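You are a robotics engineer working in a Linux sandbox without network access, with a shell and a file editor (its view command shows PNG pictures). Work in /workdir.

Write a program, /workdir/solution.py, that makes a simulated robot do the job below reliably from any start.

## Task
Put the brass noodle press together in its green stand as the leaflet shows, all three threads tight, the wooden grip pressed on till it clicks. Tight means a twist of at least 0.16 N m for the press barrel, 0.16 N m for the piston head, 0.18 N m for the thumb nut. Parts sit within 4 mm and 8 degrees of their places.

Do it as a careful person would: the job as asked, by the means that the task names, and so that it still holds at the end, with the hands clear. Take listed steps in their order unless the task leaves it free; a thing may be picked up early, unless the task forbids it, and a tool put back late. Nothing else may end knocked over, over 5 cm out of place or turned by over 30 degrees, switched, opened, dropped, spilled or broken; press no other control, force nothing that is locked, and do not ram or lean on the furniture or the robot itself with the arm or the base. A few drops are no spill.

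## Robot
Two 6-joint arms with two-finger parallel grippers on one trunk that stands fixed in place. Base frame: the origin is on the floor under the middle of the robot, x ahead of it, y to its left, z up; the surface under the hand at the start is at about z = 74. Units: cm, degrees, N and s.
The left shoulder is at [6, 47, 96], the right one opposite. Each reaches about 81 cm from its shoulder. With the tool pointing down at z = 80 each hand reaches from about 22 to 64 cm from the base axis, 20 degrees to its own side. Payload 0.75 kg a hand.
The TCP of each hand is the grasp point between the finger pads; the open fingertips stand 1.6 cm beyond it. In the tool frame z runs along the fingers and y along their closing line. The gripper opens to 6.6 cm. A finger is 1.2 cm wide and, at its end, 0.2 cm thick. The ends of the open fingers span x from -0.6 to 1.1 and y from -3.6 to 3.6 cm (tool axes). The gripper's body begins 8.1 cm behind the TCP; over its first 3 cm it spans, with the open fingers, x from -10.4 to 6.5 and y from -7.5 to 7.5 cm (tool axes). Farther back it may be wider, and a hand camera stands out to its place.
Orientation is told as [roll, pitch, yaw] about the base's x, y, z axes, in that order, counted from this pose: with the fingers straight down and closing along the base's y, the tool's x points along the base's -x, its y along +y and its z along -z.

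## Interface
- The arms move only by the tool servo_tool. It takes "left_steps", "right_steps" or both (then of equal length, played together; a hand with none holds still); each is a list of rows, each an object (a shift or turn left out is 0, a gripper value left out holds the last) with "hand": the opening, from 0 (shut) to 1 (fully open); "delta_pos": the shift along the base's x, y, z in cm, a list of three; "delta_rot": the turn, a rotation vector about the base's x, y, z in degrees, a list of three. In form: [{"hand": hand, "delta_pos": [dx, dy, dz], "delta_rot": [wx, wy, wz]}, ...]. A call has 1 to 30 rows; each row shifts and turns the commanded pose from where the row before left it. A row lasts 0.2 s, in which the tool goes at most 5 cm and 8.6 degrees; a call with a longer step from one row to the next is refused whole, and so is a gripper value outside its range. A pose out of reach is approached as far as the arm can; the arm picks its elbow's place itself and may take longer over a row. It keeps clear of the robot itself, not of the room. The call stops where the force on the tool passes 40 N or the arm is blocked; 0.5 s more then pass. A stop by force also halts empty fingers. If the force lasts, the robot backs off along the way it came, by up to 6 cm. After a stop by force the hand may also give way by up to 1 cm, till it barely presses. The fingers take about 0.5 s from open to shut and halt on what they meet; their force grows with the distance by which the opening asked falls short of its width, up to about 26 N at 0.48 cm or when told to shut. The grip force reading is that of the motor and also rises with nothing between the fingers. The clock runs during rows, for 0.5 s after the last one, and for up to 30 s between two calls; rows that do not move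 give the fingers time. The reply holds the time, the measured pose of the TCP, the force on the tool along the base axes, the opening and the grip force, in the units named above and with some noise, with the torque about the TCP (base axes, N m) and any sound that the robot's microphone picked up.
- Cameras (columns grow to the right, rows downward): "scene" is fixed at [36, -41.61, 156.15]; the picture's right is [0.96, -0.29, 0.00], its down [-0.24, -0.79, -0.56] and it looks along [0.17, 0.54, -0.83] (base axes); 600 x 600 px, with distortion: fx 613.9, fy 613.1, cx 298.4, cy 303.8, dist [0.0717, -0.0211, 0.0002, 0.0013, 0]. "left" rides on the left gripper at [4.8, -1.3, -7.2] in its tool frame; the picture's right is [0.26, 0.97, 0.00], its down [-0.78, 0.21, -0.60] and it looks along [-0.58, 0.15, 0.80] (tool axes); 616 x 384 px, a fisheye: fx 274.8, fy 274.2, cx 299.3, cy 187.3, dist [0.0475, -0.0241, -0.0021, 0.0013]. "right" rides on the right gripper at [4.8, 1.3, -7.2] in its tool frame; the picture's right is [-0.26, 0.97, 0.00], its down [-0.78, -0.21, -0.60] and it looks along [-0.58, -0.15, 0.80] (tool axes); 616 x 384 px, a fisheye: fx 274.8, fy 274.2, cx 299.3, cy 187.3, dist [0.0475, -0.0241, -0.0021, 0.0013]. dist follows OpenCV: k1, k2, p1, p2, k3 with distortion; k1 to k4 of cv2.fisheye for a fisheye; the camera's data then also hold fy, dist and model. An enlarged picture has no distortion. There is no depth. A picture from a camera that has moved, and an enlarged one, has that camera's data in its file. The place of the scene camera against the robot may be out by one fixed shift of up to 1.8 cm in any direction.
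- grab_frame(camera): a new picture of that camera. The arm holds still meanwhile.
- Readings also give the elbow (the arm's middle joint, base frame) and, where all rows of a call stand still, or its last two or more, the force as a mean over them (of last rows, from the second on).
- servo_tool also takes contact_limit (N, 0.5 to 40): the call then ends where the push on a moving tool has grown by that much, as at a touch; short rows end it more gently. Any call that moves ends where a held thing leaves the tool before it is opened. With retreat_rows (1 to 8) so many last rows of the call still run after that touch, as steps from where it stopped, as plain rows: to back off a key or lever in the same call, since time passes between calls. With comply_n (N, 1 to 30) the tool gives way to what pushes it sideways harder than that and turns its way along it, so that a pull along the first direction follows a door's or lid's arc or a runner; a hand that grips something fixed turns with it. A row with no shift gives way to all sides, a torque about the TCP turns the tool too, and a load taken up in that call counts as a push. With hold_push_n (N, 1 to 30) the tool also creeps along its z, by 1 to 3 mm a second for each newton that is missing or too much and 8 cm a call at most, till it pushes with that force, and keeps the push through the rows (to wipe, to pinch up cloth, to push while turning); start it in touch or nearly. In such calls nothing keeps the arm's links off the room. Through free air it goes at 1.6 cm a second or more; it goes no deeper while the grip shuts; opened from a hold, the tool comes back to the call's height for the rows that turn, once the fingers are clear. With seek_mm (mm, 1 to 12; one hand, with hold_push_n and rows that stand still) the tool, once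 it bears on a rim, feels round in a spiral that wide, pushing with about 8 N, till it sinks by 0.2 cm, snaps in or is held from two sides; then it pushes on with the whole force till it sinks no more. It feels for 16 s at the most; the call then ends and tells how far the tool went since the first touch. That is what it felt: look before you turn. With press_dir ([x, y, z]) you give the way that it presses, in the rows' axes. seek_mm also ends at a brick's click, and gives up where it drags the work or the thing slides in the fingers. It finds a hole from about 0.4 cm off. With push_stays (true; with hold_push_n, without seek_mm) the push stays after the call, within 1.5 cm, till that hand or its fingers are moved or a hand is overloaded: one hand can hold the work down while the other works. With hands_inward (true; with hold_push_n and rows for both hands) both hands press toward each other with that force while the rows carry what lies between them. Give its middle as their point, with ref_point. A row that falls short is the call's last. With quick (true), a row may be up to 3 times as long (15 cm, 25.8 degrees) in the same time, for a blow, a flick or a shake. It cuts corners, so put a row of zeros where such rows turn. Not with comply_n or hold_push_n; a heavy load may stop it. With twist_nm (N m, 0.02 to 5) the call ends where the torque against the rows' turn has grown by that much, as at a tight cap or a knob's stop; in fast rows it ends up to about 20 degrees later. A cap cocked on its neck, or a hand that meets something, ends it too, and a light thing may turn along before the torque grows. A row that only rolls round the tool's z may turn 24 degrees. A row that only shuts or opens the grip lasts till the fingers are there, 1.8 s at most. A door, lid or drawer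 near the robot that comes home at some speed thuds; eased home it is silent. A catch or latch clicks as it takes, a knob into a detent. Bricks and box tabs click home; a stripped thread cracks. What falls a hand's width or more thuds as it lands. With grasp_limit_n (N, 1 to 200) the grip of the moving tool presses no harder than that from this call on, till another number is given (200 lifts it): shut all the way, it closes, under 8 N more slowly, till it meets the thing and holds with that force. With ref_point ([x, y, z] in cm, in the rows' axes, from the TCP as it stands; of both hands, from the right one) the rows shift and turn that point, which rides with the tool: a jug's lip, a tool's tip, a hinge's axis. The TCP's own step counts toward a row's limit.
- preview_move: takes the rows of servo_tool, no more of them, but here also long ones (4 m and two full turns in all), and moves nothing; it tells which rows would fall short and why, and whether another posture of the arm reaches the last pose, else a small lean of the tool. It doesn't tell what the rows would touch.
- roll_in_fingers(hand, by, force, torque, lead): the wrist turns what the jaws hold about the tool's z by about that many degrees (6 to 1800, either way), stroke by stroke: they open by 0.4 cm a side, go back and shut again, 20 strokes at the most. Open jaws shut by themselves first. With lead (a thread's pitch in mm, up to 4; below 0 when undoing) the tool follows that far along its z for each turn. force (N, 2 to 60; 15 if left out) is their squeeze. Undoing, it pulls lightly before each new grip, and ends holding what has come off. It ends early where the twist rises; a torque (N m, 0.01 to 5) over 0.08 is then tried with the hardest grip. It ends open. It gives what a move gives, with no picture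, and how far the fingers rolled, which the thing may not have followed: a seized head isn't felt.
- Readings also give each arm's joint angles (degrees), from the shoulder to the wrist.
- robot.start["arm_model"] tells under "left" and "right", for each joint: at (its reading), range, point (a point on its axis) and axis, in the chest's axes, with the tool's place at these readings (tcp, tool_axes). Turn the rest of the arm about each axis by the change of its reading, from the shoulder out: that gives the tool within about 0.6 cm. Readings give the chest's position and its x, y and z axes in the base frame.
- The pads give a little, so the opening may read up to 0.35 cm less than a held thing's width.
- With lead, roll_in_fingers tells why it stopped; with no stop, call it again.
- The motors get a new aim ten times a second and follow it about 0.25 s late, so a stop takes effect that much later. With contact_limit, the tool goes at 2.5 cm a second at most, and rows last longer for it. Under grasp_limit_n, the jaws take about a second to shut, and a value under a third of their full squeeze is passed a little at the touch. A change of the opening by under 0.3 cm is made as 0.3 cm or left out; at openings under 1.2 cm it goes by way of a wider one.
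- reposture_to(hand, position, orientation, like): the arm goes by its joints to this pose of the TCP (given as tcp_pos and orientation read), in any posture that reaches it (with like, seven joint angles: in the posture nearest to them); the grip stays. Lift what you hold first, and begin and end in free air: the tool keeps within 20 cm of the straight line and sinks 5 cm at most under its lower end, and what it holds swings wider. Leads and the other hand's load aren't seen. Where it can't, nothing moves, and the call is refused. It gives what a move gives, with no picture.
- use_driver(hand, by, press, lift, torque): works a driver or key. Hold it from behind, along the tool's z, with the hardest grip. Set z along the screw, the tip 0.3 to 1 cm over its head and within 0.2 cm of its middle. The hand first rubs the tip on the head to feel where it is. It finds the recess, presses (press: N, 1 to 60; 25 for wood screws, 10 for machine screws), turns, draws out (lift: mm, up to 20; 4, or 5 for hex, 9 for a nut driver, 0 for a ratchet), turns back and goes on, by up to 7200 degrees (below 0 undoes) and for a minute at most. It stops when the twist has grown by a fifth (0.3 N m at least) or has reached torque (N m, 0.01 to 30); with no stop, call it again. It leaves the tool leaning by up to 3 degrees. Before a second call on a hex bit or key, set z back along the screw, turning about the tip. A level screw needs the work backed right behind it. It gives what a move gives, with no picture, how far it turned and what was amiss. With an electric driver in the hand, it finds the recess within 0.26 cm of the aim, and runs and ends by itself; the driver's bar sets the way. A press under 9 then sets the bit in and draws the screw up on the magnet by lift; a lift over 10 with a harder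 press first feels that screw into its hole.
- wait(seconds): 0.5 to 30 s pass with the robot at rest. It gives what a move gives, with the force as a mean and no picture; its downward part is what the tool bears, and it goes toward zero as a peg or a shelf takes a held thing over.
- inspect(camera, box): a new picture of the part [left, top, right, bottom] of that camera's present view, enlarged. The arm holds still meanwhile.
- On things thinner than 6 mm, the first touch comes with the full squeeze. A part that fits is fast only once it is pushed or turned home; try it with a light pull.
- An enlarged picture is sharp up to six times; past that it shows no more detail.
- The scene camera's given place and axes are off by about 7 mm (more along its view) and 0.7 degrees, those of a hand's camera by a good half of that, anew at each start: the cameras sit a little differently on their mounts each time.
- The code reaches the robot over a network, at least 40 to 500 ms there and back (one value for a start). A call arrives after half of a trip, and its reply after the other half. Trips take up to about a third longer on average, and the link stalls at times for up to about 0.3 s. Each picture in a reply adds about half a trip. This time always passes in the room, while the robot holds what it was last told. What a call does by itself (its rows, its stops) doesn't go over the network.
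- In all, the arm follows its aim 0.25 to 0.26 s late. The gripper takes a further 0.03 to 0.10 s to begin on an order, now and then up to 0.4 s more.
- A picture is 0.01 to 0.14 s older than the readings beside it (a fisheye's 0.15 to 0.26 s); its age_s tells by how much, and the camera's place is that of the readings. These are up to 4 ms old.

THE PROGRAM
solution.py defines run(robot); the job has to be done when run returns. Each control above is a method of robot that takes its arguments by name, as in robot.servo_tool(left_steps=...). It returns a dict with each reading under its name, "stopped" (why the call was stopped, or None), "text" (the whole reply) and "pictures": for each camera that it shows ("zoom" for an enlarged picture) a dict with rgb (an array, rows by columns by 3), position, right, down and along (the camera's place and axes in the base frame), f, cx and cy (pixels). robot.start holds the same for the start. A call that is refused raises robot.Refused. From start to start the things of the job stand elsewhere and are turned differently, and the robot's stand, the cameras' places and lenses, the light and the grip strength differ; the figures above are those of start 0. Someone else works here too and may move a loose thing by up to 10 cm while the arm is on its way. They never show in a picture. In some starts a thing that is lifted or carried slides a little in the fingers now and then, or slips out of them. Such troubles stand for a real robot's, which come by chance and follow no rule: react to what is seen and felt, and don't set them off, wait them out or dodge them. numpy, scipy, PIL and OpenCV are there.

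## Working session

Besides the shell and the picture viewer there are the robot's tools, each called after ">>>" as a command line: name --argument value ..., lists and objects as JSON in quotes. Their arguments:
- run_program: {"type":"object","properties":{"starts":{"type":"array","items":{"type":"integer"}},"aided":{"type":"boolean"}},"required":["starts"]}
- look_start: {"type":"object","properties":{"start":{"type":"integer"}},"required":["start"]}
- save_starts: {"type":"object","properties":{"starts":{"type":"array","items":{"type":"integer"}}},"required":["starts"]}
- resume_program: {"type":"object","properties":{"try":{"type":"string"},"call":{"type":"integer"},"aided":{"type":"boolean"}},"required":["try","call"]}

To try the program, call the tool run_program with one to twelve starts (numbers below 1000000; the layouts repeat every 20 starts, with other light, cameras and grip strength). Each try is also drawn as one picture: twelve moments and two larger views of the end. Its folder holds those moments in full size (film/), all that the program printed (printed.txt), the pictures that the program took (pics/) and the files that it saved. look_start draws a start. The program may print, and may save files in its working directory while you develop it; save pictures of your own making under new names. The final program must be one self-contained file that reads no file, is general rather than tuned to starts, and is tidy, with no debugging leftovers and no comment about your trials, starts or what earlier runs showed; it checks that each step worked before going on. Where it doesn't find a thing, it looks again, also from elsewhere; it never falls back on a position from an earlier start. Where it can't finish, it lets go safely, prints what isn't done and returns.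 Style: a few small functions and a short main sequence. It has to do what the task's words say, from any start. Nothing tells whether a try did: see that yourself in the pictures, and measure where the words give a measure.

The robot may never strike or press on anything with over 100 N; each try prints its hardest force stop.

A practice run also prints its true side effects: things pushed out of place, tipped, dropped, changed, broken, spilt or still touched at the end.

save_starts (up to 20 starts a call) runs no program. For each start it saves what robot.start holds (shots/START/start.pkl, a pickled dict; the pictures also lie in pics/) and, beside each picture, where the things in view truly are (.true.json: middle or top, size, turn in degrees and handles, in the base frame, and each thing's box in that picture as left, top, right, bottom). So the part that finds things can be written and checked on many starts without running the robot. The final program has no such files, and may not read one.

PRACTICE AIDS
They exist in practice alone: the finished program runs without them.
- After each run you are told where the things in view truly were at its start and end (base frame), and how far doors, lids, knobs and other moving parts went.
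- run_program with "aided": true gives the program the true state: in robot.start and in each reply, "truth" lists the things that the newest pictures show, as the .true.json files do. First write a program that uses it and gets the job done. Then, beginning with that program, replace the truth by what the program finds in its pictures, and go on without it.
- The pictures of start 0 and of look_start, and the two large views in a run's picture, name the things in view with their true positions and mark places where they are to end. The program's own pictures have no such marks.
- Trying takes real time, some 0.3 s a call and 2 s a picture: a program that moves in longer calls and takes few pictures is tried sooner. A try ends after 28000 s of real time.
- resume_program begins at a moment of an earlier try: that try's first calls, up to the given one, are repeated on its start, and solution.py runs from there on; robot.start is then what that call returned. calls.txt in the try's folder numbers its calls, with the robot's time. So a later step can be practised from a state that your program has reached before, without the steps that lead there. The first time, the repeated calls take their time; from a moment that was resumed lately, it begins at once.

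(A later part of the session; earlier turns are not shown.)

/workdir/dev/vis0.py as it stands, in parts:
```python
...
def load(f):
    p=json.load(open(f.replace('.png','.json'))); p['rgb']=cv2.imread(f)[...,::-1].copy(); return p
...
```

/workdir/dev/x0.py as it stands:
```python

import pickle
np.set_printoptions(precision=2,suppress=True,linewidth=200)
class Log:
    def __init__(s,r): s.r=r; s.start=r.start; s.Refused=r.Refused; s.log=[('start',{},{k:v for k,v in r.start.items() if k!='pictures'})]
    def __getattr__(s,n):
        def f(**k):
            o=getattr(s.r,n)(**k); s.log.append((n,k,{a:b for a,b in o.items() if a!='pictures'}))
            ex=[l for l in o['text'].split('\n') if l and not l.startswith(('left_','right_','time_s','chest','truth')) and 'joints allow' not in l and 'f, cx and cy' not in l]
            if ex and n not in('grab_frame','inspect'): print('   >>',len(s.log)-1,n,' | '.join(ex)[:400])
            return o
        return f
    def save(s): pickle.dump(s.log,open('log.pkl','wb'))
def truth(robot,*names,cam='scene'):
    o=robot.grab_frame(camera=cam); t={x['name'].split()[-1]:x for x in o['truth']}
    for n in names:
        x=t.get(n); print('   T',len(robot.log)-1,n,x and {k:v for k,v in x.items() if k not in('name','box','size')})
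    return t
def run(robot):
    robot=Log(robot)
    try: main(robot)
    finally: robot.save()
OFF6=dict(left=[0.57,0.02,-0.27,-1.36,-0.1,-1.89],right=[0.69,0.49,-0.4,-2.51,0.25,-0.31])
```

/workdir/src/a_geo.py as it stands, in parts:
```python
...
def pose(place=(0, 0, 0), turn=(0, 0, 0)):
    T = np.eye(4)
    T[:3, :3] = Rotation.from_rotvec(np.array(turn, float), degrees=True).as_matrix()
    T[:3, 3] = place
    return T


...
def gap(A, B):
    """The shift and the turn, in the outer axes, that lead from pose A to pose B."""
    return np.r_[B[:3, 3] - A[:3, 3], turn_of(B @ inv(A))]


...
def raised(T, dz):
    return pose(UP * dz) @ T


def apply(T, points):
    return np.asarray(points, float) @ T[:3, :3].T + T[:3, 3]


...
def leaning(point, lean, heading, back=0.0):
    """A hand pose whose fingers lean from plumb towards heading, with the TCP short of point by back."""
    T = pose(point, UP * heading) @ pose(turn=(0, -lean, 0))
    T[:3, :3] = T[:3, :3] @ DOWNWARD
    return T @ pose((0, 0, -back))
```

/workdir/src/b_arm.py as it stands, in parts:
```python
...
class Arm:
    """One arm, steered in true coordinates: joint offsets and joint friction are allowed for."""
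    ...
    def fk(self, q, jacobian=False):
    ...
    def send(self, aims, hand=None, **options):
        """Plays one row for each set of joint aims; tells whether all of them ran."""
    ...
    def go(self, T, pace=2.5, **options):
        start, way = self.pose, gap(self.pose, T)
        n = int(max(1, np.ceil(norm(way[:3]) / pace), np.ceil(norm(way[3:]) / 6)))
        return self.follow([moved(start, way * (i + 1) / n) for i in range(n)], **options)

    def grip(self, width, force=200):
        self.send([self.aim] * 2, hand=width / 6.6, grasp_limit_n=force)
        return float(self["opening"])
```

```bash
cd /workdir; cat runs/010_start6/printed.txt
```

```text
left lead [ 0.5   0.51 -0.38 -1.13 -0.    1.58]
left lead [-0.   -1.2  -2.01 -1.89  0.37  1.21]
left lead [ 0.3   0.53 -0.73 -1.14  0.35  1.32]
left lead [ 0.28 -1.99 -0.23 -2.13 -0.81  1.47]
play [0.01 1.26 0.25 0.49 0.58 0.07] sag [ 0.29 -0.73 -0.48 -1.63 -0.23  1.39]
0 0 [ 0.08  0.59 -0.54  1.04  0.25 -0.21] lead [ 0.01  1.1  -0.25 -0.12  0.35  0.07]
0 1 [ 0.   -0.47  0.08 -0.75 -0.23  0.11] lead [-0.01 -0.51  0.24  0.25 -0.09 -0.07]
0 2 [ 0.05 -0.21  0.79  0.06 -0.64  0.01] lead [-0.01 -0.79  0.25  0.34 -0.04 -0.07]
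0 3 [-0.24 -0.21 -0.43 -0.36 -0.02 -0.1 ] lead [-0.01  1.09 -0.25  0.28  0.51 -0.07]
0 4 [-0.09  0.45 -0.7   0.89  0.5  -0.05] lead [ 0.01 -0.56 -0.25 -0.26  0.46  0.07]
0 5 [ 0.27 -0.15  0.82 -1.06 -0.74  0.06] lead [ 0.01 -0.58 -0.25  0.09  0.18  0.07]
0 down [ 0.25  0.14 -0.08  0.12 -0.42  0.03] lead [ 0.01  1.13  0.25 -0.08  0.58  0.05]
0 down [ 0.27 -0.1  -0.06 -0.76 -0.35  0.32] lead [ 0.01  1.04  0.25  0.21  0.38 -0.07]
0 down [ 0.01  0.13 -0.24  0.63 -0.07 -0.3 ] lead [ 0.    1.03  0.25 -0.01  0.35  0.05]
1 0 [ 0.18  0.03  0.99 -0.54 -0.65 -0.16] lead [ 0.01 -0.33  0.25  0.34  0.44  0.07]
1 1 [ 0.03 -0.08 -0.18 -0.03 -0.3  -0.19] lead [-0.01  1.09  0.12 -0.3  -0.04  0.07]
1 2 [-0.3  -0.   -0.35  0.2   0.8   0.06] lead [-0.01 -0.51 -0.25  0.04  0.19  0.07]
1 3 [ 0.2  -0.23  0.97 -0.87 -1.17 -0.03] lead [-0.01 -0.45 -0.24 -0.17  0.04 -0.07]
1 4 [-0.15 -0.07 -0.1   0.07  0.64  0.26] lead [-0.01  1.05  0.19  0.19 -0.07 -0.07]
1 5 [ 0.3  -0.24  0.4  -0.21 -0.94 -0.14] lead [-0.01 -0.73  0.25  0.18 -0.34 -0.07]
1 down [-0.01 -0.3   0.03 -0.5  -0.04 -0.18] lead [-0.01  1.06  0.25 -0.02 -0.3   0.07]
1 down [-0.09 -0.04 -0.21  0.09 -0.14 -0.31] lead [-0.01  1.19 -0.06 -0.41 -0.15  0.07]
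1 down [-0.06 -0.08 -0.18 -0.05 -0.02 -0.22] lead [-0.01  1.1  -0.25  0.   -0.27  0.07]
2 0 [-0.39  0.42 -0.73  0.67  1.48  0.55] lead [ 0.01  1.06 -0.25  0.11 -0.14 -0.07]
2 1 [ 0.29  0.12  0.12 -0.11 -0.72  0.14] lead [ 0.01 -0.42 -0.25  0.03  0.09 -0.07]
2 2 [-0.02  0.14  0.12 -0.01  0.5   0.39] lead [ 0.01  0.63 -0.15  0.21 -0.02 -0.07]
2 3 [ 0.22  0.08 -0.07  0.21 -0.33 -0.15] lead [ 0.01  1.05  0.25 -0.18 -0.5   0.07]
2 4 [ 0.01 -0.08  0.25 -0.12 -0.31 -0.29] lead [-0.01 -0.47  0.24  0.48  0.22  0.07]
2 5 [-0.29  0.17 -0.53  0.77  1.02  0.04] lead [-0.01  0.86  0.25  0.28 -0.37  0.03]
2 down [ 0.15 -0.06  0.18  0.21 -0.47 -0.21] lead [-0.01  0.75  0.25  0.02 -0.58 -0.07]
2 down [-0.01 -0.21 -0.16 -0.48  0.24  0.15] lead [-0.01  0.92  0.25 -0.08 -0.35 -0.03]
2 down [-0.05  0.1  -0.36  0.33 -0.3  -0.26] lead [-0.01  1.17 -0.25 -0.03  0.07  0.07]
3 0 [-0.84  0.18 -0.82  0.5   1.14  0.24] lead [-0.01  1.26 -0.25  0.38  0.58 -0.07]
3 1 [ 0.12  0.18  0.02  0.7  -0.18 -0.73] lead [ 0.01  1.16  0.1  -0.23 -0.02  0.07]
3 2 [ 0.23 -0.04  0.14 -0.5  -0.08  0.04] lead [ 0.01  0.22  0.25 -0.09 -0.45  0.07]
3 3 [0.2  0.27 0.05 0.48 0.13 0.19] lead [ 0.01 -0.84  0.25 -0.13 -0.18 -0.04]
3 4 [ 0.25 -0.23  0.62 -0.76 -0.8   0.17] lead [-0.01 -0.9   0.25  0.49 -0.05 -0.07]
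3 5 [-0.27  0.04 -0.43  0.11  0.95  0.36] lead [-0.01  0.97  0.17  0.05  0.18 -0.07]
3 down [-0.05 -0.07 -0.37  0.15 -0.11 -0.4 ] lead [-0.01  0.9   0.19 -0.48 -0.18  0.07]
3 down [-0.09  0.07 -0.71  0.53  0.21 -0.16] lead [-0.01  0.6   0.23  0.09 -0.41  0.05]
3 down [ 0.14 -0.28  0.45 -0.71 -0.44  0.14] lead [-0.01 -0.87  0.25  0.31 -0.24 -0.07]
right lead [-0.21 -0.5   0.03  1.67  0.07 -1.36]
right lead [-0.32 -2.77  0.55  1.17 -1.   -1.46]
right lead [ 0.04  0.32 -1.13  1.19  0.58 -0.67]
right lead [-0.32 -1.78 -1.18  1.13  0.05 -1.26]
play [0.18 1.05 0.03 0.03 0.26 0.29] sag [-0.14 -0.73 -1.15  1.16  0.31 -0.96]
0 0 [ 0.44 -0.19  0.52  0.42 -0.37 -0.25] lead [ 0.18 -1.04  0.03 -0.03  0.08 -0.03]
0 1 [ 0.25 -0.1   0.13  0.32 -0.46 -0.05] lead [ 0.18 -0.87 -0.03 -0.03  0.26  0.29]
0 2 [-0.09 -0.07 -0.12 -0.36  0.11 -0.06] lead [ 0.1  -0.03 -0.03  0.03  0.05  0.03]
0 3 [-0.12  0.01 -0.28 -0.28  0.33 -0.15] lead [-0.18  0.34 -0.03  0.03 -0.26 -0.29]
0 4 [-0.13  0.13 -0.14  0.04  0.11  0.34] lead [-0.18 -0.76 -0.03 -0.03 -0.15  0.14]
0 5 [-0.15 -0.04 -0.27 -0.58  0.33  0.23] lead [-0.18 -1.05 -0.03 -0.   -0.26  0.29]
0 down [ 0.23  0.04  0.44  0.88 -0.34 -0.12] lead [ 0.04 -0.57  0.03 -0.03  0.26  0.29]
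0 down [ 0.31  0.03  0.08  0.22 -0.16 -0.17] lead [ 0.18  0.61  0.03 -0.03 -0.26  0.29]
0 down [ 0.15 -0.05 -0.04 -0.31 -0.12 -0.1 ] lead [ 0.18 -1.05  0.03  0.03 -0.26 -0.23]
1 0 [-0.69  0.09 -1.34 -1.43  1.15  0.09] lead [-0.18  0.52 -0.03  0.03 -0.26 -0.29]
1 1 [-0.13  0.   -0.39 -0.2   0.14  0.07] lead [-0.18 -1.05 -0.03  0.03  0.08 -0.29]
1 2 [-0.07 -0.   -0.05 -0.12 -0.06  0.09] lead [-0.18 -0.97 -0.03  0.03  0.26 -0.29]
1 3 [ 0.01  0.03  0.26  0.1  -0.27 -0.02] lead [-0.18 -0.17  0.03  0.03  0.24 -0.29]
1 4 [ 0.02  0.15  0.09  0.47 -0.04  0.02] lead [-0.18  0.86  0.03 -0.03  0.26 -0.25]
1 5 [-0.01  0.05 -0.06  0.11  0.31 -0.  ] lead [-0.14 -0.12  0.03 -0.03  0.08  0.21]
1 down [ 0.12  0.09  0.15  0.57 -0.24 -0.3 ] lead [ 0.18 -0.21  0.03  0.03  0.26 -0.21]
1 down [ 0.08  0.15  0.16  0.41 -0.37  0.12] lead [ 0.16  0.97  0.03 -0.03  0.21 -0.17]
1 down [-0.01  0.02 -0.11  0.33 -0.18  0.04] lead [ 0.07  1.05 -0.03 -0.03  0.26  0.29]
2 0 [ 0.43 -0.07  0.76  0.43 -0.56 -0.49] lead [ 0.05 -0.93  0.03  0.03 -0.26 -0.29]
2 1 [ 0.11 -0.16 -0.18  0.26 -0.17 -0.29] lead [ 0.18  0.2  -0.03  0.03  0.26 -0.29]
2 2 [-0.29 -0.15 -0.86 -0.59  0.88  0.51] lead [ 0.18  0.86 -0.03 -0.03  0.26  0.29]
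2 3 [ 0.14 -0.01  0.22 -0.43 -0.29 -0.13] lead [ 0.13 -0.85  0.03  0.03 -0.26 -0.15]
2 4 [ 0.19  0.29  0.64  0.72 -0.55 -0.06] lead [-0.18 -1.05  0.03  0.03 -0.26 -0.29]
2 5 [-0.11  0.1   0.02  0.48  0.2   0.01] lead [-0.18 -0.94 -0.03 -0.03  0.12 -0.18]
2 down [ 0.   -0.09 -0.21 -0.3  -0.    0.02] lead [-0.15  1.   -0.03  0.03 -0.22  0.29]
2 down [ 0.1  -0.12 -0.17 -0.29 -0.   -0.15] lead [ 0.1   0.92  0.03  0.03 -0.26  0.06]
2 down [-0.01 -0.03 -0.21  0.05  0.07  0.08] lead [ 0.18  0.99 -0.03 -0.03  0.09  0.  ]
3 0 [-0.13 -0.39 -0.13 -0.15  0.5  -0.12] lead [ 0.18 -0.37 -0.03 -0.03  0.26  0.29]
3 1 [-0.01 -0.13  0.18  0.2   0.13 -0.12] lead [ 0.18  1.05 -0.03 -0.03  0.26  0.29]
3 2 [ 0.04  0.04 -0.07  0.2   0.14 -0.02] lead [ 0.18  0.92  0.03 -0.03  0.26  0.29]
3 3 [ 0.03  0.18  0.39 -0.11 -0.46  0.21] lead [ 0.02 -0.32  0.03  0.03 -0.26  0.29]
3 4 [ 0.11  0.23  0.53  0.32 -0.59  0.04] lead [-0.18 -1.05  0.03  0.03 -0.26  0.13]
3 5 [-0.11  0.23  0.28  0.26 -0.22  0.26] lead [-0.18 -1.03  0.03 -0.03 -0.26 -0.16]
3 down [-0.09  0.06 -0.15  0.18 -0.04 -0.21] lead [-0.18  0.51 -0.03  0.03  0.26 -0.29]
3 down [-0.21  0.07 -0.85 -0.08  0.54 -0.15] lead [-0.18  0.69 -0.03  0.01  0.26 -0.29]
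3 down [ 0.11 -0.04 -0.28  0.06 -0.   -0.11] lead [-0.08 -0.77 -0.03 -0.03  0.2  -0.29]
```

```bash
cd /workdir; cat tools/plot.py; python3 - <<'E'
import numpy as np
np.set_printoptions(precision=2,suppress=True,linewidth=200)
d=np.load('runs/008_start3/left.npy')
for r in d[:42]: print(r[:6],r[6:12],r[12:15],r[15:18])
print()
for r in d[160:]: print(r[:6],r[6:12],r[12:15],r[15:18])
E
```

```text
import numpy as np,cv2
def panel(series,W=330,H=300,title='',lines=True,lim=None):
    im=np.full((H,W,3),255,np.uint8); X=np.concatenate([s[0] for s in series]); Y=np.concatenate([s[1] for s in series])
    x0,x1,y0,y1=lim or (X.min(),X.max()+1e-9,Y.min(),Y.max()+1e-9)
    f=lambda x,y:np.c_[30+(np.array(x)-x0)/(x1-x0)*(W-40),H-20-(np.array(y)-y0)/(y1-y0)*(H-45)].astype(np.int32)
    for (x,y),c in zip(series,[(200,0,0),(0,0,220),(0,150,0),(0,140,200),(150,0,150),(0,0,0)]*5):
        p=f(x,y)
        if lines: cv2.polylines(im,[p],False,c,1,cv2.LINE_AA)
        for q in p: cv2.circle(im,tuple(int(v) for v in q),2,c,-1)
    cv2.putText(im,f'{title} x[{x0:.2f},{x1:.2f}] y[{y0:.2f},{y1:.2f}]',(2,12),0,.38,(0,0,0),1,cv2.LINE_AA); return im
def grid(ims,cols,out):
    ims=list(ims); ims+=[np.zeros_like(ims[0])]*(-len(ims)%cols)
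    cv2.imwrite(out,np.vstack([np.hstack(ims[i:i+cols]) for i in range(0,len(ims),cols)]))
[0.  0.  0.  0.  0.1 0. ] [-0.73 -0.56  1.74  2.06 -0.03 -1.96] [-0.36  0.72 -0.44] [-0.02  0.02 -0.01]
[0.  0.  0.  0.  0.2 0. ] [-0.73 -0.56  1.74  2.06 -0.13 -2.06] [-0.33  0.68 -0.42] [-0.05  0.04 -0.03]
[0.  0.  0.  0.  0.3 0. ] [-0.73 -0.56  1.74  2.06 -0.13 -2.06] [-0.33  0.67 -0.42] [-0.07  0.07 -0.04]
[0.  0.  0.  0.  0.4 0. ] [-0.73 -0.56  1.44  2.06  0.57 -2.06] [-0.41  0.73 -0.4 ] [-0.09  0.09 -0.06]
[0.  0.  0.  0.  0.5 0. ] [-0.73 -0.46  1.44  1.86  0.37 -1.96] [-0.3   0.72 -0.39] [-0.11  0.11 -0.07]
[0.  0.  0.  0.  0.6 0. ] [-0.63 -0.46  1.44  1.86  0.27 -1.96] [-0.3   0.7  -0.39] [-0.14  0.13 -0.09]
[0.  0.  0.  0.  0.7 0. ] [-0.63 -0.46  1.44  1.86  0.67 -1.96] [-0.41  0.76 -0.46] [-0.16  0.15 -0.1 ]
[0.  0.  0.  0.  0.8 0. ] [-0.63 -0.46  1.44  1.86  0.67 -1.96] [-0.41  0.76 -0.46] [-0.18  0.18 -0.12]
[0.  0.  0.  0.  0.9 0. ] [-0.63 -0.46  1.34  1.86  0.67 -1.96] [-0.41  0.75 -0.47] [-0.2   0.2  -0.13]
[0. 0. 0. 0. 1. 0.] [-0.63 -0.46  1.34  1.86  1.07 -1.96] [-0.48  0.85 -0.5 ] [-0.23  0.22 -0.14]
[0.  0.  0.  0.  0.9 0. ] [-0.63 -0.46  1.34  1.86  1.17 -1.96] [-0.48  0.84 -0.5 ] [-0.2   0.2  -0.13]
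[0.  0.  0.  0.  0.8 0. ] [-0.63 -0.46  1.24  1.66  0.97 -1.86] [-0.45  0.84 -0.48] [-0.18  0.18 -0.12]
[0.  0.  0.  0.  0.7 0. ] [-0.63 -0.36  1.24  1.66  0.97 -1.76] [-0.45  0.84 -0.48] [-0.16  0.15 -0.1 ]
[0.  0.  0.  0.  0.6 0. ] [-0.63 -0.36  1.24  1.66  0.97 -1.76] [-0.45  0.83 -0.49] [-0.14  0.13 -0.09]
[0.  0.  0.  0.  0.5 0. ] [-0.63 -0.36  1.24  1.56  0.17 -1.76] [-0.24  0.63 -0.39] [-0.11  0.11 -0.07]
[0.  0.  0.  0.  0.4 0. ] [-0.63 -0.36  1.34  1.56  0.07 -1.76] [-0.26  0.65 -0.44] [-0.09  0.09 -0.06]
[0.  0.  0.  0.  0.3 0. ] [-0.63 -0.36  1.34  1.56  0.07 -1.76] [-0.28  0.65 -0.43] [-0.07  0.07 -0.04]
[0.  0.  0.  0.  0.2 0. ] [-0.63 -0.36  1.34  1.56  0.27 -1.76] [-0.35  0.71 -0.49] [-0.05  0.04 -0.03]
[0.  0.  0.  0.  0.1 0. ] [-0.63 -0.36  1.34  1.66  0.27 -1.76] [-0.34  0.7  -0.49] [-0.02  0.02 -0.01]
[0. 0. 0. 0. 0. 0.] [-0.63 -0.36  1.34  1.66  0.27 -1.76] [-0.34  0.69 -0.49] [-0.  0. -0.]
[ 0.   0.   0.   0.  -0.1  0. ] [-0.63 -0.36  1.24  1.56 -0.43 -1.76] [-0.15  0.5  -0.36] [ 0.02 -0.02  0.01]
[ 0.   0.   0.   0.  -0.2  0. ] [-0.63 -0.36  1.34  1.56 -0.53 -1.76] [-0.15  0.49 -0.37] [ 0.05 -0.04  0.03]
[ 0.   0.   0.   0.  -0.3  0. ] [-0.53 -0.36  1.34  1.56 -0.53 -1.76] [-0.16  0.49 -0.38] [ 0.07 -0.07  0.04]
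[ 0.   0.   0.   0.  -0.4  0. ] [-0.53 -0.36  1.34  1.56 -0.53 -1.66] [-0.17  0.49 -0.4 ] [ 0.09 -0.09  0.06]
[ 0.   0.   0.   0.  -0.5  0. ] [-0.53 -0.36  1.34  1.56 -0.53 -1.66] [-0.18  0.49 -0.41] [ 0.11 -0.11  0.07]
[ 0.   0.   0.   0.  -0.6  0. ] [-0.53 -0.36  1.34  1.56 -0.43 -1.76] [-0.19  0.5  -0.41] [ 0.14 -0.13  0.09]
[ 0.   0.   0.   0.  -0.7  0. ] [-0.53 -0.26  1.34  1.56 -0.43 -1.66] [-0.19  0.49 -0.41] [ 0.16 -0.15  0.1 ]
[ 0.   0.   0.   0.  -0.8  0. ] [-0.53 -0.26  1.24  1.56 -1.13 -1.66] [-0.01  0.33 -0.32] [ 0.18 -0.18  0.12]
[ 0.   0.   0.   0.  -0.9  0. ] [-0.53 -0.26  1.34  1.76 -0.93 -1.66] [-0.12  0.35 -0.35] [ 0.2  -0.2   0.13]
[ 0.  0.  0.  0. -1.  0.] [-0.53 -0.26  1.34  1.76 -0.93 -1.66] [-0.12  0.35 -0.36] [ 0.23 -0.22  0.15]
[ 0.   0.   0.   0.  -0.9  0. ] [-0.53 -0.26  1.34  1.76 -0.93 -1.66] [-0.12  0.35 -0.36] [ 0.2  -0.2   0.13]
[ 0.   0.   0.   0.  -0.8  0. ] [-0.53 -0.26  1.34  1.76 -0.93 -1.66] [-0.13  0.35 -0.37] [ 0.18 -0.18  0.12]
[ 0.   0.   0.   0.  -0.7  0. ] [-0.53 -0.26  1.34  1.86 -1.13 -1.66] [-0.13  0.33 -0.4 ] [ 0.16 -0.15  0.1 ]
[ 0.   0.   0.   0.  -0.6  0. ] [-0.53 -0.26  1.34  1.86 -1.13 -1.66] [-0.12  0.34 -0.42] [ 0.14 -0.13  0.09]
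[ 0.   0.   0.   0.  -0.5  0. ] [-0.53 -0.26  1.44  1.76 -0.73 -1.66] [-0.2   0.41 -0.48] [ 0.11 -0.11  0.07]
[ 0.   0.   0.   0.  -0.4  0. ] [-0.53 -0.26  1.44  1.76 -0.63 -1.66] [-0.23  0.43 -0.49] [ 0.09 -0.09  0.06]
[ 0.   0.   0.   0.  -0.3  0. ] [-0.53 -0.26  1.44  1.76 -0.63 -1.66] [-0.24  0.42 -0.5 ] [ 0.07 -0.07  0.04]
[ 0.   0.   0.   0.  -0.2  0. ] [-0.53 -0.26  1.44  1.76 -0.73 -1.66] [-0.24  0.43 -0.52] [ 0.05 -0.04  0.03]
[ 0.   0.   0.   0.  -0.1  0. ] [-0.53 -0.26  1.44  1.76 -0.73 -1.66] [-0.27  0.44 -0.56] [ 0.02 -0.02  0.01]
[0. 0. 0. 0. 0. 0.] [-0.53 -0.26  1.54  1.76 -0.23 -1.66] [-0.41  0.59 -0.69] [-0.  0. -0.]
[0.   0.   0.   0.15 0.   0.  ] [-0.53 -0.26  1.54  1.76 -0.13 -1.66] [-0.42  0.59 -0.69] [-0.02 -0.02 -0.  ]
[0.  0.  0.  0.3 0.  0. ] [-0.53 -0.26  1.54  1.76 -0.13 -1.66] [-0.41  0.58 -0.69] [-0.05 -0.05 -0.  ]

[0.   0.15 0.   0.   0.   0.  ] [-0.53 -0.06  1.54  1.76 -0.63 -1.76] [-0.37  0.53 -0.8 ] [-0.03  0.03 -0.16]
[0.  0.3 0.  0.  0.  0. ] [-0.53 -0.06  1.64  1.76 -0.23 -1.76] [-0.51  0.65 -0.94] [-0.06  0.05 -0.33]
[0.   0.45 0.   0.   0.   0.  ] [-0.53 -0.06  1.64  1.76 -0.23 -1.76] [-0.49  0.63 -0.93] [-0.08  0.08 -0.49]
[0.  0.6 0.  0.  0.  0. ] [-0.53 -0.06  1.64  1.76 -0.53 -1.76] [-0.43  0.56 -0.9 ] [-0.11  0.11 -0.65]
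[0.   0.75 0.   0.   0.   0.  ] [-0.43 -0.06  1.74  1.76 -0.53 -1.76] [-0.45  0.57 -0.92] [-0.14  0.13 -0.81]
[0.  0.9 0.  0.  0.  0. ] [-0.43 -0.06  1.74  1.76 -0.73 -1.76] [-0.42  0.55 -0.95] [-0.17  0.16 -0.98]
[0.   1.05 0.   0.   0.   0.  ] [-0.43  0.44  1.64  1.86  0.07 -1.76] [-0.65  0.75 -1.47] [-0.2   0.19 -1.14]
[0.  1.2 0.  0.  0.  0. ] [-0.43  0.44  1.64  1.96  0.07 -1.76] [-0.64  0.74 -1.48] [-0.23  0.22 -1.3 ]
[0.   1.35 0.   0.   0.   0.  ] [-0.53  0.54  1.54  1.96 -0.33 -1.76] [-0.56  0.64 -1.49] [-0.26  0.25 -1.46]
[0.  1.5 0.  0.  0.  0. ] [-0.53  0.54  1.64  1.96 -0.53 -1.76] [-0.54  0.63 -1.53] [-0.29  0.28 -1.63]
[0.   1.35 0.   0.   0.   0.  ] [-0.53  0.64  1.64  1.96 -0.53 -1.76] [-0.58  0.65 -1.58] [-0.26  0.25 -1.46]
[0.  1.2 0.  0.  0.  0. ] [-0.53  0.64  1.64  1.96 -0.53 -1.76] [-0.58  0.65 -1.6 ] [-0.23  0.22 -1.3 ]
[0.   1.05 0.   0.   0.   0.  ] [-0.53  0.64  1.64  1.96 -0.23 -1.76] [-0.65  0.71 -1.69] [-0.2   0.19 -1.14]
[0.  0.9 0.  0.  0.  0. ] [-0.43  0.64  1.64  1.86 -0.23 -1.76] [-0.62  0.72 -1.68] [-0.17  0.16 -0.98]
[0.   0.75 0.   0.   0.   0.  ] [-0.43  0.64  1.64  1.76 -0.13 -1.76] [-0.64  0.74 -1.69] [-0.14  0.13 -0.81]
[0.  0.6 0.  0.  0.  0. ] [-0.43  0.64  1.54  1.76 -0.33 -1.76] [-0.6   0.7  -1.66] [-0.11  0.11 -0.65]
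[0.   0.45 0.   0.   0.   0.  ] [-0.43  0.64  1.54  1.86 -0.33 -1.76] [-0.6   0.69 -1.65] [-0.08  0.08 -0.49]
[0.  0.3 0.  0.  0.  0. ] [-0.43  0.64  1.54  1.86 -0.13 -1.76] [-0.66  0.73 -1.67] [-0.06  0.05 -0.33]
[0.   0.15 0.   0.   0.   0.  ] [-0.43  0.64  1.54  1.86 -0.03 -1.76] [-0.65  0.73 -1.66] [-0.03  0.03 -0.16]
[0. 0. 0. 0. 0. 0.] [-0.43  0.64  1.54  1.86 -0.53 -1.76] [-0.54  0.63 -1.54] [-0.  0. -0.]
[ 0.   -0.15  0.    0.    0.    0.  ] [-0.43  0.64  1.54  1.86 -0.23 -1.76] [-0.61  0.69 -1.59] [ 0.03 -0.03  0.16]
[ 0.  -0.3  0.   0.   0.   0. ] [-0.43  0.54  1.54  1.86 -0.13 -1.76] [-0.62  0.69 -1.57] [ 0.05 -0.05  0.33]
[ 0.   -0.45  0.    0.    0.    0.  ] [-0.43  0.54  1.54  1.86 -0.13 -1.76] [-0.61  0.68 -1.54] [ 0.08 -0.08  0.49]
[ 0.  -0.6  0.   0.   0.   0. ] [-0.43  0.54  1.54  1.86  0.07 -1.76] [-0.64  0.73 -1.52] [ 0.11 -0.1   0.65]
[ 0.   -0.75  0.    0.    0.    0.  ] [-0.43  0.34  1.54  2.06 -0.23 -1.76] [-0.55  0.6  -1.25] [ 0.13 -0.13  0.82]
[ 0.  -0.9  0.   0.   0.   0. ] [-0.43  0.14  1.54  2.06  0.07 -1.86] [-0.6   0.61 -1.12] [ 0.16 -0.15  0.98]
[ 0.   -1.05  0.    0.    0.    0.  ] [-0.43 -0.06  1.44  1.96 -0.33 -1.86] [-0.45  0.5  -0.82] [ 0.18 -0.18  1.14]
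[ 0.  -1.2  0.   0.   0.   0. ] [-0.43 -0.06  1.44  1.96  0.07 -1.86] [-0.52  0.58 -0.82] [ 0.21 -0.2   1.31]
[ 0.   -1.35  0.    0.    0.    0.  ] [-0.43 -0.16  1.34  1.66 -0.23 -1.86] [-0.36  0.51 -0.6 ] [ 0.23 -0.22  1.47]
[ 0.  -1.5  0.   0.   0.   0. ] [-0.43 -0.36  1.34  1.66 -0.23 -1.86] [-0.32  0.48 -0.38] [ 0.26 -0.25  1.64]
[ 0.   -1.35  0.    0.    0.    0.  ] [-0.43 -0.46  1.34  1.66 -0.23 -1.86] [-0.31  0.48 -0.36] [ 0.23 -0.22  1.47]
[ 0.  -1.2  0.   0.   0.   0. ] [-0.43 -0.46  1.34  1.66 -0.43 -1.86] [-0.26  0.42 -0.3 ] [ 0.21 -0.2   1.31]
[ 0.   -1.05  0.    0.    0.    0.  ] [-0.43 -0.46  1.34  1.76 -0.13 -1.86] [-0.35  0.49 -0.34] [ 0.18 -0.18  1.14]
[ 0.  -0.9  0.   0.   0.   0. ] [-0.43 -0.46  1.34  1.76 -0.33 -1.86] [-0.27  0.42 -0.28] [ 0.16 -0.15  0.98]
[ 0.   -0.75  0.    0.    0.    0.  ] [-0.43 -0.46  1.34  1.76 -0.33 -1.86] [-0.28  0.41 -0.28] [ 0.13 -0.13  0.82]
[ 0.  -0.6  0.   0.   0.   0. ] [-0.43 -0.46  1.34  1.76 -0.53 -1.86] [-0.24  0.37 -0.25] [ 0.11 -0.1   0.65]
[ 0.   -0.45  0.    0.    0.    0.  ] [-0.43 -0.46  1.44  2.16 -0.23 -1.96] [-0.37  0.38 -0.29] [ 0.08 -0.08  0.49]
[ 0.  -0.3  0.   0.   0.   0. ] [-0.43 -0.46  1.34  2.06 -0.33 -1.96] [-0.32  0.39 -0.28] [ 0.05 -0.05  0.33]
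[ 0.   -0.15  0.    0.    0.    0.  ] [-0.43 -0.46  1.44  2.06 -0.13 -1.96] [-0.37  0.43 -0.32] [ 0.03 -0.03  0.16]
[0. 0. 0. 0. 0. 0.] [-0.43 -0.46  1.34  1.96 -0.33 -1.96] [-0.32  0.42 -0.3 ] [-0.  0. -0.]
[0. 0. 0. 0. 0. 0.] [-0.43 -0.46  1.34  1.96 -0.43 -1.96] [-0.32  0.4  -0.32] [-0.  0. -0.]
[0. 0. 0. 0. 0. 0.] [-0.43 -0.46  1.44  1.96 -0.43 -1.96] [-0.32  0.4  -0.34] [-0.  0. -0.]
[0. 0. 0. 0. 0. 0.] [-0.43 -0.46  1.44  1.96 -0.43 -1.96] [-0.33  0.41 -0.35] [-0.  0. -0.]
[0. 0. 0. 0. 0. 0.] [-0.43 -0.46  1.44  1.96 -0.43 -1.96] [-0.34  0.41 -0.37] [-0.  0. -0.]
[0. 0. 0. 0. 0. 0.] [-0.43 -0.46  1.44  1.96 -0.43 -1.96] [-0.35  0.42 -0.38] [-0.  0. -0.]
[0. 0. 0. 0. 0. 0.] [-0.43 -0.46  1.44  1.96 -0.43 -1.96] [-0.36  0.42 -0.39] [-0.  0. -0.]
[0. 0. 0. 0. 0. 0.] [-0.43 -0.46  1.44  1.96 -0.43 -1.96] [-0.36  0.42 -0.41] [-0.  0. -0.]
[0. 0. 0. 0. 0. 0.] [-0.43 -0.46  1.44  1.96 -0.43 -1.96] [-0.37  0.43 -0.42] [-0.  0. -0.]
[0. 0. 0. 0. 0. 0.] [-0.43 -0.36  1.44  1.96 -0.43 -1.96] [-0.37  0.43 -0.43] [-0.  0. -0.]
[0. 0. 0. 0. 0. 0.] [-0.43 -0.36  1.44  1.96 -0.43 -1.96] [-0.38  0.43 -0.42] [-0.  0. -0.]
```

```bash
cd /workdir; python3 - <<'E'
s=open('src/b_arm.py').read()
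s=s.replace('''    def grip(self''','''    def settle(self, T, point=None, across=0.08, height=0.2, tries=14):
        """Nudges the hand till a point that rides with it is where pose T puts it."""
        point = T[:3, 3] if point is None else point
        carried = inv(T) @ pose(point)
        for _ in range(tries):
            miss = gap(self.pose @ carried, T @ carried)
            if norm(miss[:2]) < across and abs(miss[2]) < height and norm(miss[3:]) < 1.5:
                return True
            now, J = self.fk(self.q + self.offset, True)
            J[:3] += np.radians(np.cross(J[3:].T, apply(now, carried[:3, 3]) - now[:3, 3])).T
            if abs(miss[2]) < height and norm(miss[:2]) < 0.35 and norm(miss[3:]) < 1.5:
                weight = np.array([1, 1, 0, 0.05, 0.05, 0.05])
                step = np.r_[0, 0, 0, np.linalg.lstsq(J[:, 3:] * weight[:, None], miss * weight, rcond=None)[0]]
                self.send([self.aim + 0.8 * step])
            else:
                step = np.linalg.solve(J.T @ J + 1e-3 * np.eye(6), J.T @ miss)
                self.send([self.aim + 0.8 * step + 0.1 * self.play * np.clip(step / 0.2, -1, 1)])
            if DEBUG: print('      settle', miss)
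        return False

    def grip(self''')
open('src/b_arm.py','w').write(s)
E
cat > dev/x2.py <<'E'
DEBUG=True
S=np.array([51.1,4,0])
def main(robot):
    L,R=Arm(robot,'left'),Arm(robot,'right')
    for a in L,R: a.offset=np.array(OFF6[a.side])
    R.go(leaning((25,-32,95),0,40))
    lean=25
    def pick(a,T,force=15,op=6.6):
        a.go(raised(T,6)); a.grip(op); a.settle(raised(T,6),across=.3,height=.4); a.go(raised(T,1.5)); a.settle(raised(T,1.5),across=.15,height=.3); a.go(T); a.settle(T,across=.2,height=.12)
        print('grip',a.grip(0,force),a['gripper_force'])
    T=leaning((48.1,20,76.3),lean,-33,back=1.3); pick(L,T); L.go(raised(T,5)); truth(robot,'ring'); robot.grab_frame(camera='left')
    T=leaning((51.1,4,76.3+1.4),lean,-43,back=1.3)
    L.go(raised(T,5)); L.go(raised(T,1.2)); L.settle(raised(T,1.2)); truth(robot,'ring','stand'); robot.grab_frame(camera='left')
    L.go(raised(T,.3)); L.settle(raised(T,.3),tries=4); truth(robot,'ring','stand'); robot.grab_frame(camera='left')
    L.grip(6.6); truth(robot,'ring','stand'); L.go(raised(T,6))
    T=leaning((48.1,31,76.1),lean,-25,back=1.45); pick(L,T,8); L.go(raised(T,5)); truth(robot,'disc'); robot.grab_frame(camera='left')
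    T=leaning((51.1,4,77.8+.2),lean,-43,back=1.45)
    L.go(raised(T,5)); L.go(raised(T,.5)); L.settle(raised(T,.5)); truth(robot,'disc','ring'); robot.grab_frame(camera='left')
    L.grip(5.6); truth(robot,'disc','ring'); L.go(raised(T,6)); robot.grab_frame(camera='left')
    T=leaning((61.1,24,74.9+7.5),lean,-23,back=.9); L.go(raised(T,7)); pick(L,T,200); L.go(raised(T,6)); truth(robot,'barrel'); robot.grab_frame(camera='left')
    T=leaning((51.1,4,77.8+7.5),lean,-43,back=.9)
    L.go(raised(T,3)); L.go(raised(T,.5)); L.settle(raised(T,.5)); truth(robot,'barrel','ring'); robot.grab_frame(camera='left')
    for dz in(0,-.4,-.8):
        L.go(raised(T,dz)); print(gap(raised(T,dz),L.pose),L['force'],L['torque']); truth(robot,'barrel','ring')
    L.grip(6.6); truth(robot,'barrel','ring','disc','stand'); robot.grab_frame(camera='left')
E
cat src/a_geo.py src/b_arm.py dev/x0.py dev/x2.py > solution.py
```

```text
(no output)
```

>>> run_program --starts '[6]' --aided true

```text
start 6: the program ran to its end; ended at 108 s after 107 calls; force stops 0; side effects: press barrel is still touched; picture: runs/011_start6/film.png
truly, at the start (base frame, cm): lugged ring middle [48.1, 20.0, 75.6], turned -80.0 degrees; noodle disc middle [48.1, 31.0, 76.0], turned -90.0 degrees; press crank middle [47.1, -13.2, 76.7], turned -78.0 degrees; steel washer middle [47.1, -24.0, 75.8], turned -90.0 degrees; press barrel middle [61.1, 24.0, 79.1], turned -105.0 degrees; piston head middle [62.1, -13.0, 81.3], turned -90.0 degrees; thumb nut middle [55.1, -24.0, 75.8], turned -90.0 degrees; crank grip middle [63.1, -24.0, 77.1], turned -90.0 degrees; press stand middle [51.1, 4.0, 75.9], turned -90.0 degrees; press board middle [57.1, 4.0, 74.9], turned -90.0 degrees
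truly, at the end (base frame, cm): lugged ring middle [51.2, 4.0, 77.0], turned -90.0 degrees; noodle disc middle [51.1, 3.9, 76.7], turned -106.0 degrees; press crank middle [47.1, -13.2, 76.7], turned -78.0 degrees; steel washer middle [47.1, -24.0, 75.8], turned -90.0 degrees; press barrel middle [51.2, 4.0, 81.7], turned -124.0 degrees; piston head middle [62.1, -13.0, 81.3], turned -90.0 degrees; thumb nut middle [55.1, -24.0, 75.8], turned -90.0 degrees; crank grip middle [63.1, -24.0, 77.1], turned -90.0 degrees; press stand middle [51.1, 4.0, 75.9], turned -90.0 degrees; press board middle [57.1, 4.0, 74.9], turned -90.0 degrees; noodle press leaflet middle [84.6, 5.4, 87.3], turned -90.0 degrees
4  0.39  0.21]
      settle [ 0.02 -0.04  0.2  -0.42  0.17 -0.08]
      settle [ 0.15 -0.18  0.23 -0.15 -0.68 -0.25]
      settle [ 0.15 -0.21  0.22 -0.15 -0.67 -0.35]
      settle [ 0.07 -0.16  0.19 -0.04 -0.39 -0.44]
      settle [ 0.06 -0.07  0.17  0.16 -0.36 -0.15]
      settle [ 0.03 -0.1   0.15  0.07 -0.33 -0.1 ]
grip 4.92 26.9
   T 80 barrel {'centre': [60.7, 24.3, 84.4], 'yaw': -106.0, 'tilt': 1, 'foot_top_z': [80.1, 88.7]}
      settle [ 0.1   0.07 -0.03  0.12 -0.31 -0.12]
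      settle [ 0.12 -0.06  0.32 -0.27 -0.63 -0.16]
      settle [ 0.03 -0.06  0.31 -0.28 -0.36 -0.04]
      settle [-0.13 -0.09  0.43 -0.31  0.31  0.07]
      settle [-0.   -0.19  0.51 -0.56 -0.13 -0.  ]
      settle [ 0.09 -0.06  0.48 -0.14 -0.48 -0.15]
      settle [ 0.14 -0.1   0.48 -0.27 -0.63 -0.16]
      settle [ 0.07 -0.12  0.02 -0.29 -0.23  0.01]
      settle [-0.18  0.1  -0.4   0.55  0.63  0.08]
      settle [-0.21  0.11 -0.57  0.62  0.71 -0.03]
      settle [ 0.03 -0.05 -0.45  0.1  -0.04 -0.  ]
      settle [-0.09 -0.02 -0.49  0.16  0.31  0.02]
      settle [-0.09 -0.07 -0.36  0.03  0.29 -0.02]
   T 97 barrel {'centre': [51.0, 4.0, 82.7], 'yaw': -126.0, 'tilt': 0, 'foot_top_z': [78.4, 86.9]}
   T 97 ring {'centre': [51.2, 4.1, 77.0], 'yaw': -91.0, 'tilt': 0, 'foot_top_z': [76.3, 77.8]}
[ 0.07 -0.07  0.14 -0.04 -0.15  0.07] [ 1.1 -1.3  1.3] [ 0.19  0.08 -0.08]
   T 100 barrel {'centre': [51.0, 4.0, 82.2], 'yaw': -126.0, 'tilt': 0, 'foot_top_z': [77.9, 86.5]}
   T 100 ring {'centre': [51.2, 4.1, 77.0], 'yaw': -91.0, 'tilt': 0, 'foot_top_z': [76.3, 77.8]}
[ 0.13 -0.14  0.32 -0.64 -0.3   0.17] [ 3.5 -4.2  4.5] [0.08 0.18 0.04]
   T 102 barrel {'centre': [51.0, 3.9, 82.0], 'yaw': -126.0, 'tilt': 1, 'foot_top_z': [77.7, 86.4]}
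   T 102 ring {'centre': [51.2, 4.1, 77.0], 'yaw': -91.0, 'tilt': 0, 'foot_top_z': [76.3, 77.8]}
[ 0.26 -0.19  0.69 -1.03 -0.62  0.11] [ 5.2 -4.2  7.7] [-0.07  0.2   0.1 ]
   T 104 barrel {'centre': [51.1, 3.9, 82.0], 'yaw': -125.0, 'tilt': 3, 'foot_top_z': [77.6, 86.4]}
   T 104 ring {'centre': [51.2, 4.1, 77.0], 'yaw': -91.0, 'tilt': 0, 'foot_top_z': [76.3, 77.8]}
   T 106 barrel {'centre': [51.2, 4.0, 81.7], 'yaw': -124.0, 'tilt': 0, 'foot_top_z': [77.4, 85.9]}
   T 106 ring {'centre': [51.2, 4.0, 77.0], 'yaw': -90.0, 'tilt': 0, 'foot_top_z': [76.3, 77.8]}
   T 106 disc {'centre': [51.1, 3.9, 76.7], 'yaw': -106.0, 'tilt': 0, 'foot_top_z': [76.6, 76.8]}
   T 106 stand {'centre': [51.1, 4.0, 75.9], 'yaw': -90.0, 'tilt': 0, 'foot_top_z': [74.9, 77.0]}
```

```bash
cd /workdir; cat runs/011_start6/printed.txt | cut -c1-200
```

```text
      settle [ 0.57 -0.61  0.68  0.13 -1.24 -0.07]
      settle [ 0.32 -0.66  0.63 -0.22 -0.92 -0.08]
      settle [ 0.18  0.12  0.39 -0.19 -0.35  0.37]
      settle [ 0.23  0.01  0.45 -0.36 -0.47 -0.17]
      settle [ 0.22  0.05  0.44 -0.23 -0.43 -0.33]
      settle [ 0.2   0.24  0.09  0.19 -0.23  0.39]
grip 5.76 12.9
   T 14 ring {'centre': [48.2, 20.0, 80.7], 'yaw': -81.0, 'tilt': 0, 'foot_top_z': [79.9, 81.5]}
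      settle [ 0.37 -0.13  0.47 -0.56 -0.39  0.13]
      settle [ 0.26 -0.23  0.6  -0.36 -0.58  0.26]
      settle [ 0.03 -0.28  0.4  -0.44 -0.24  0.13]
      settle [-0.2  -0.07 -0.05 -0.18 -0.07 -0.04]
      settle [-0.17 -0.02 -0.06 -0.04 -0.18 -0.26]
   T 23 ring {'centre': [51.1, 3.9, 78.5], 'yaw': -91.0, 'tilt': 0, 'foot_top_z': [77.7, 79.3]}
   T 23 stand {'centre': [51.1, 4.0, 75.9], 'yaw': -90.0, 'tilt': 0, 'foot_top_z': [74.9, 77.0]}
   T 26 ring {'centre': [51.1, 4.0, 77.3], 'yaw': -91.0, 'tilt': 1, 'foot_top_z': [76.5, 78.1]}
   T 26 stand {'centre': [51.1, 4.0, 75.9], 'yaw': -90.0, 'tilt': 0, 'foot_top_z': [74.9, 77.0]}
   T 29 ring {'centre': [51.1, 4.0, 77.0], 'yaw': -91.0, 'tilt': 0, 'foot_top_z': [76.3, 77.8]}
   T 29 stand {'centre': [51.1, 4.0, 75.9], 'yaw': -90.0, 'tilt': 0, 'foot_top_z': [74.9, 77.0]}
      settle [-0.75  0.3  -1.07  0.72  0.8   0.33]
      settle [-0.15 -0.08 -0.42  0.27  0.35 -0.18]
      settle [ 0.32  0.06 -0.06  0.33 -0.34  0.52]
      settle [ 0.15  0.05 -0.07  0.32  0.11  0.34]
grip 4.71 6.0
   T 41 disc {'centre': [48.1, 31.2, 81.4], 'yaw': -88.0, 'tilt': 1, 'foot_top_z': [81.2, 81.5]}
      settle [ 0.11  0.09  0.08 -0.1  -0.26  0.06]
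      settle [ 0.11  0.1   0.1   0.04 -0.25  0.1 ]
      settle [ 0.09  0.11  0.1  -0.1  -0.13  0.22]
      settle [ 0.09  0.11  0.1  -0.18  0.06  0.24]
      settle [ 0.09  0.11  0.08 -0.31  0.32 -0.19]
      settle [ 0.09  0.12  0.07 -0.45  0.44 -0.07]
      settle [ 0.09  0.12  0.07 -0.58  0.56 -0.36]
      settle [ 0.08  0.12  0.06 -0.58  0.7  -0.59]
      settle [ 0.07  0.15  0.03 -0.99  1.19 -0.19]
      settle [ 0.03  0.09  0.04 -0.17  0.34 -0.54]
   T 55 disc {'centre': [51.1, 3.9, 78.4], 'yaw': -106.0, 'tilt': 0, 'foot_top_z': [78.3, 78.5]}
   T 55 ring {'centre': [51.2, 4.0, 77.0], 'yaw': -90.0, 'tilt': 0, 'foot_top_z': [76.3, 77.8]}
   T 58 disc {'centre': [51.2, 3.9, 76.7], 'yaw': -106.0, 'tilt': 0, 'foot_top_z': [76.6, 76.8]}
   T 58 ring {'centre': [51.2, 4.0, 77.0], 'yaw': -90.0, 'tilt': 0, 'foot_top_z': [76.3, 77.8]}
      settle [-0.24 -0.32 -0.19 -0.15  0.6   0.02]
      settle [ 0.18  0.12 -0.16 -0.05 -0.07  0.18]
      settle [ 0.25  0.06  0.17 -0.06 -0.38 -0.38]
      settle [0.05 0.28 0.11 0.16 0.17 0.07]
      settle [-0.02  0.16  0.15 -0.14  0.39  0.11]
      settle [-0.03  0.14  0.16 -0.14  0.39  0.21]
      settle [ 0.02 -0.04  0.2  -0.42  0.17 -0.08]
      settle [ 0.15 -0.18  0.23 -0.15 -0.68 -0.25]
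      settle [ 0.15 -0.21  0.22 -0.15 -0.67 -0.35]
      settle [ 0.07 -0.16  0.19 -0.04 -0.39 -0.44]
      settle [ 0.06 -0.07  0.17  0.16 -0.36 -0.15]
      settle [ 0.03 -0.1   0.15  0.07 -0.33 -0.1 ]
grip 4.92 26.9
   T 80 barrel {'centre': [60.7, 24.3, 84.4], 'yaw': -106.0, 'tilt': 1, 'foot_top_z': [80.1, 88.7]}
      settle [ 0.1   0.07 -0.03  0.12 -0.31 -0.12]
      settle [ 0.12 -0.06  0.32 -0.27 -0.63 -0.16]
      settle [ 0.03 -0.06  0.31 -0.28 -0.36 -0.04]
      settle [-0.13 -0.09  0.43 -0.31  0.31  0.07]
      settle [-0.   -0.19  0.51 -0.56 -0.13 -0.  ]
      settle [ 0.09 -0.06  0.48 -0.14 -0.48 -0.15]
      settle [ 0.14 -0.1   0.48 -0.27 -0.63 -0.16]
      settle [ 0.07 -0.12  0.02 -0.29 -0.23  0.01]
      settle [-0.18  0.1  -0.4   0.55  0.63  0.08]
      settle [-0.21  0.11 -0.57  0.62  0.71 -0.03]
      settle [ 0.03 -0.05 -0.45  0.1  -0.04 -0.  ]
      settle [-0.09 -0.02 -0.49  0.16  0.31  0.02]
      settle [-0.09 -0.07 -0.36  0.03  0.29 -0.02]
   T 97 barrel {'centre': [51.0, 4.0, 82.7], 'yaw': -126.0, 'tilt': 0, 'foot_top_z': [78.4, 86.9]}
   T 97 ring {'centre': [51.2, 4.1, 77.0], 'yaw': -91.0, 'tilt': 0, 'foot_top_z': [76.3, 77.8]}
[ 0.07 -0.07  0.14 -0.04 -0.15  0.07] [ 1.1 -1.3  1.3] [ 0.19  0.08 -0.08]
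   T 100 barrel {'centre': [51.0, 4.0, 82.2], 'yaw': -126.0, 'tilt': 0, 'foot_top_z': [77.9, 86.5]}
   T 100 ring {'centre': [51.2, 4.1, 77.0], 'yaw': -91.0, 'tilt': 0, 'foot_top_z': [76.3, 77.8]}
[ 0.13 -0.14  0.32 -0.64 -0.3   0.17] [ 3.5 -4.2  4.5] [0.08 0.18 0.04]
   T 102 barrel {'centre': [51.0, 3.9, 82.0], 'yaw': -126.0, 'tilt': 1, 'foot_top_z': [77.7, 86.4]}
   T 102 ring {'centre': [51.2, 4.1, 77.0], 'yaw': -91.0, 'tilt': 0, 'foot_top_z': [76.3, 77.8]}
[ 0.26 -0.19  0.69 -1.03 -0.62  0.11] [ 5.2 -4.2  7.7] [-0.07  0.2   0.1 ]
   T 104 barrel {'centre': [51.1, 3.9, 82.0], 'yaw': -125.0, 'tilt': 3, 'foot_top_z': [77.6, 86.4]}
   T 104 ring {'centre': [51.2, 4.1, 77.0], 'yaw': -91.0, 'tilt': 0, 'foot_top_z': [76.3, 77.8]}
   T 106 barrel {'centre': [51.2, 4.0, 81.7], 'yaw': -124.0, 'tilt': 0, 'foot_top_z': [77.4, 85.9]}
   T 106 ring {'centre': [51.2, 4.0, 77.0], 'yaw': -90.0, 'tilt': 0, 'foot_top_z': [76.3, 77.8]}
   T 106 disc {'centre': [51.1, 3.9, 76.7], 'yaw': -106.0, 'tilt': 0, 'foot_top_z': [76.6, 76.8]}
   T 106 stand {'centre': [51.1, 4.0, 75.9], 'yaw': -90.0, 'tilt': 0, 'foot_top_z': [74.9, 77.0]}
```

```bash
cd /workdir; ls runs/011_start6/pics | grep png | tr '\n' ' '; cat tools/mont.py; python3 - <<'E'
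import cv2,glob,numpy as np
fs=sorted(glob.glob('runs/011_start6/pics/*left.png'))[1:]
ims=[cv2.imread(f) for f in fs][:9]
ims+=[ims[0]*0]*(9-len(ims))
cv2.imwrite('/tmp/m.png',np.vstack([np.hstack(ims[i:i+3]) for i in(0,3,6)]))
E
```

```text
000_left.png 000_right.png 000_scene.png 017_scene.png 018_left.png 027_scene.png 028_left.png 030_scene.png 031_left.png 033_scene.png 047_scene.png 048_left.png 063_scene.png 064_left.png 066_scene.png 068_left.png 092_scene.png 093_left.png 111_scene.png 112_left.png 114_scene.png 116_scene.png 118_scene.png 120_scene.png 121_left.png import sys,glob
from PIL import Image, ImageDraw
def mont(fs,out,cols=3,size=600):
    rows=(len(fs)+cols-1)//cols
    ims=[Image.open(f).convert('RGB') for f in fs]
    h=max(int(i.height*size/i.width) for i in ims)
    h=min(h,size)
    im=Image.new('RGB',(cols*size,rows*h))
    for j,(f,i) in enumerate(zip(fs,ims)):
        s=min(size/i.width,h/i.height)
        i=i.resize((int(i.width*s),int(i.height*s)),Image.LANCZOS)
        ImageDraw.Draw(i).text((4,4),'/'.join(f.split('/')[-3:]),fill=(255,255,0))
        im.paste(i,((j%cols)*size,(j//cols)*h))
    im.save(out)
if __name__=='__main__':
    mont(sys.argv[4:],sys.argv[1],int(sys.argv[2]),int(sys.argv[3]))
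```

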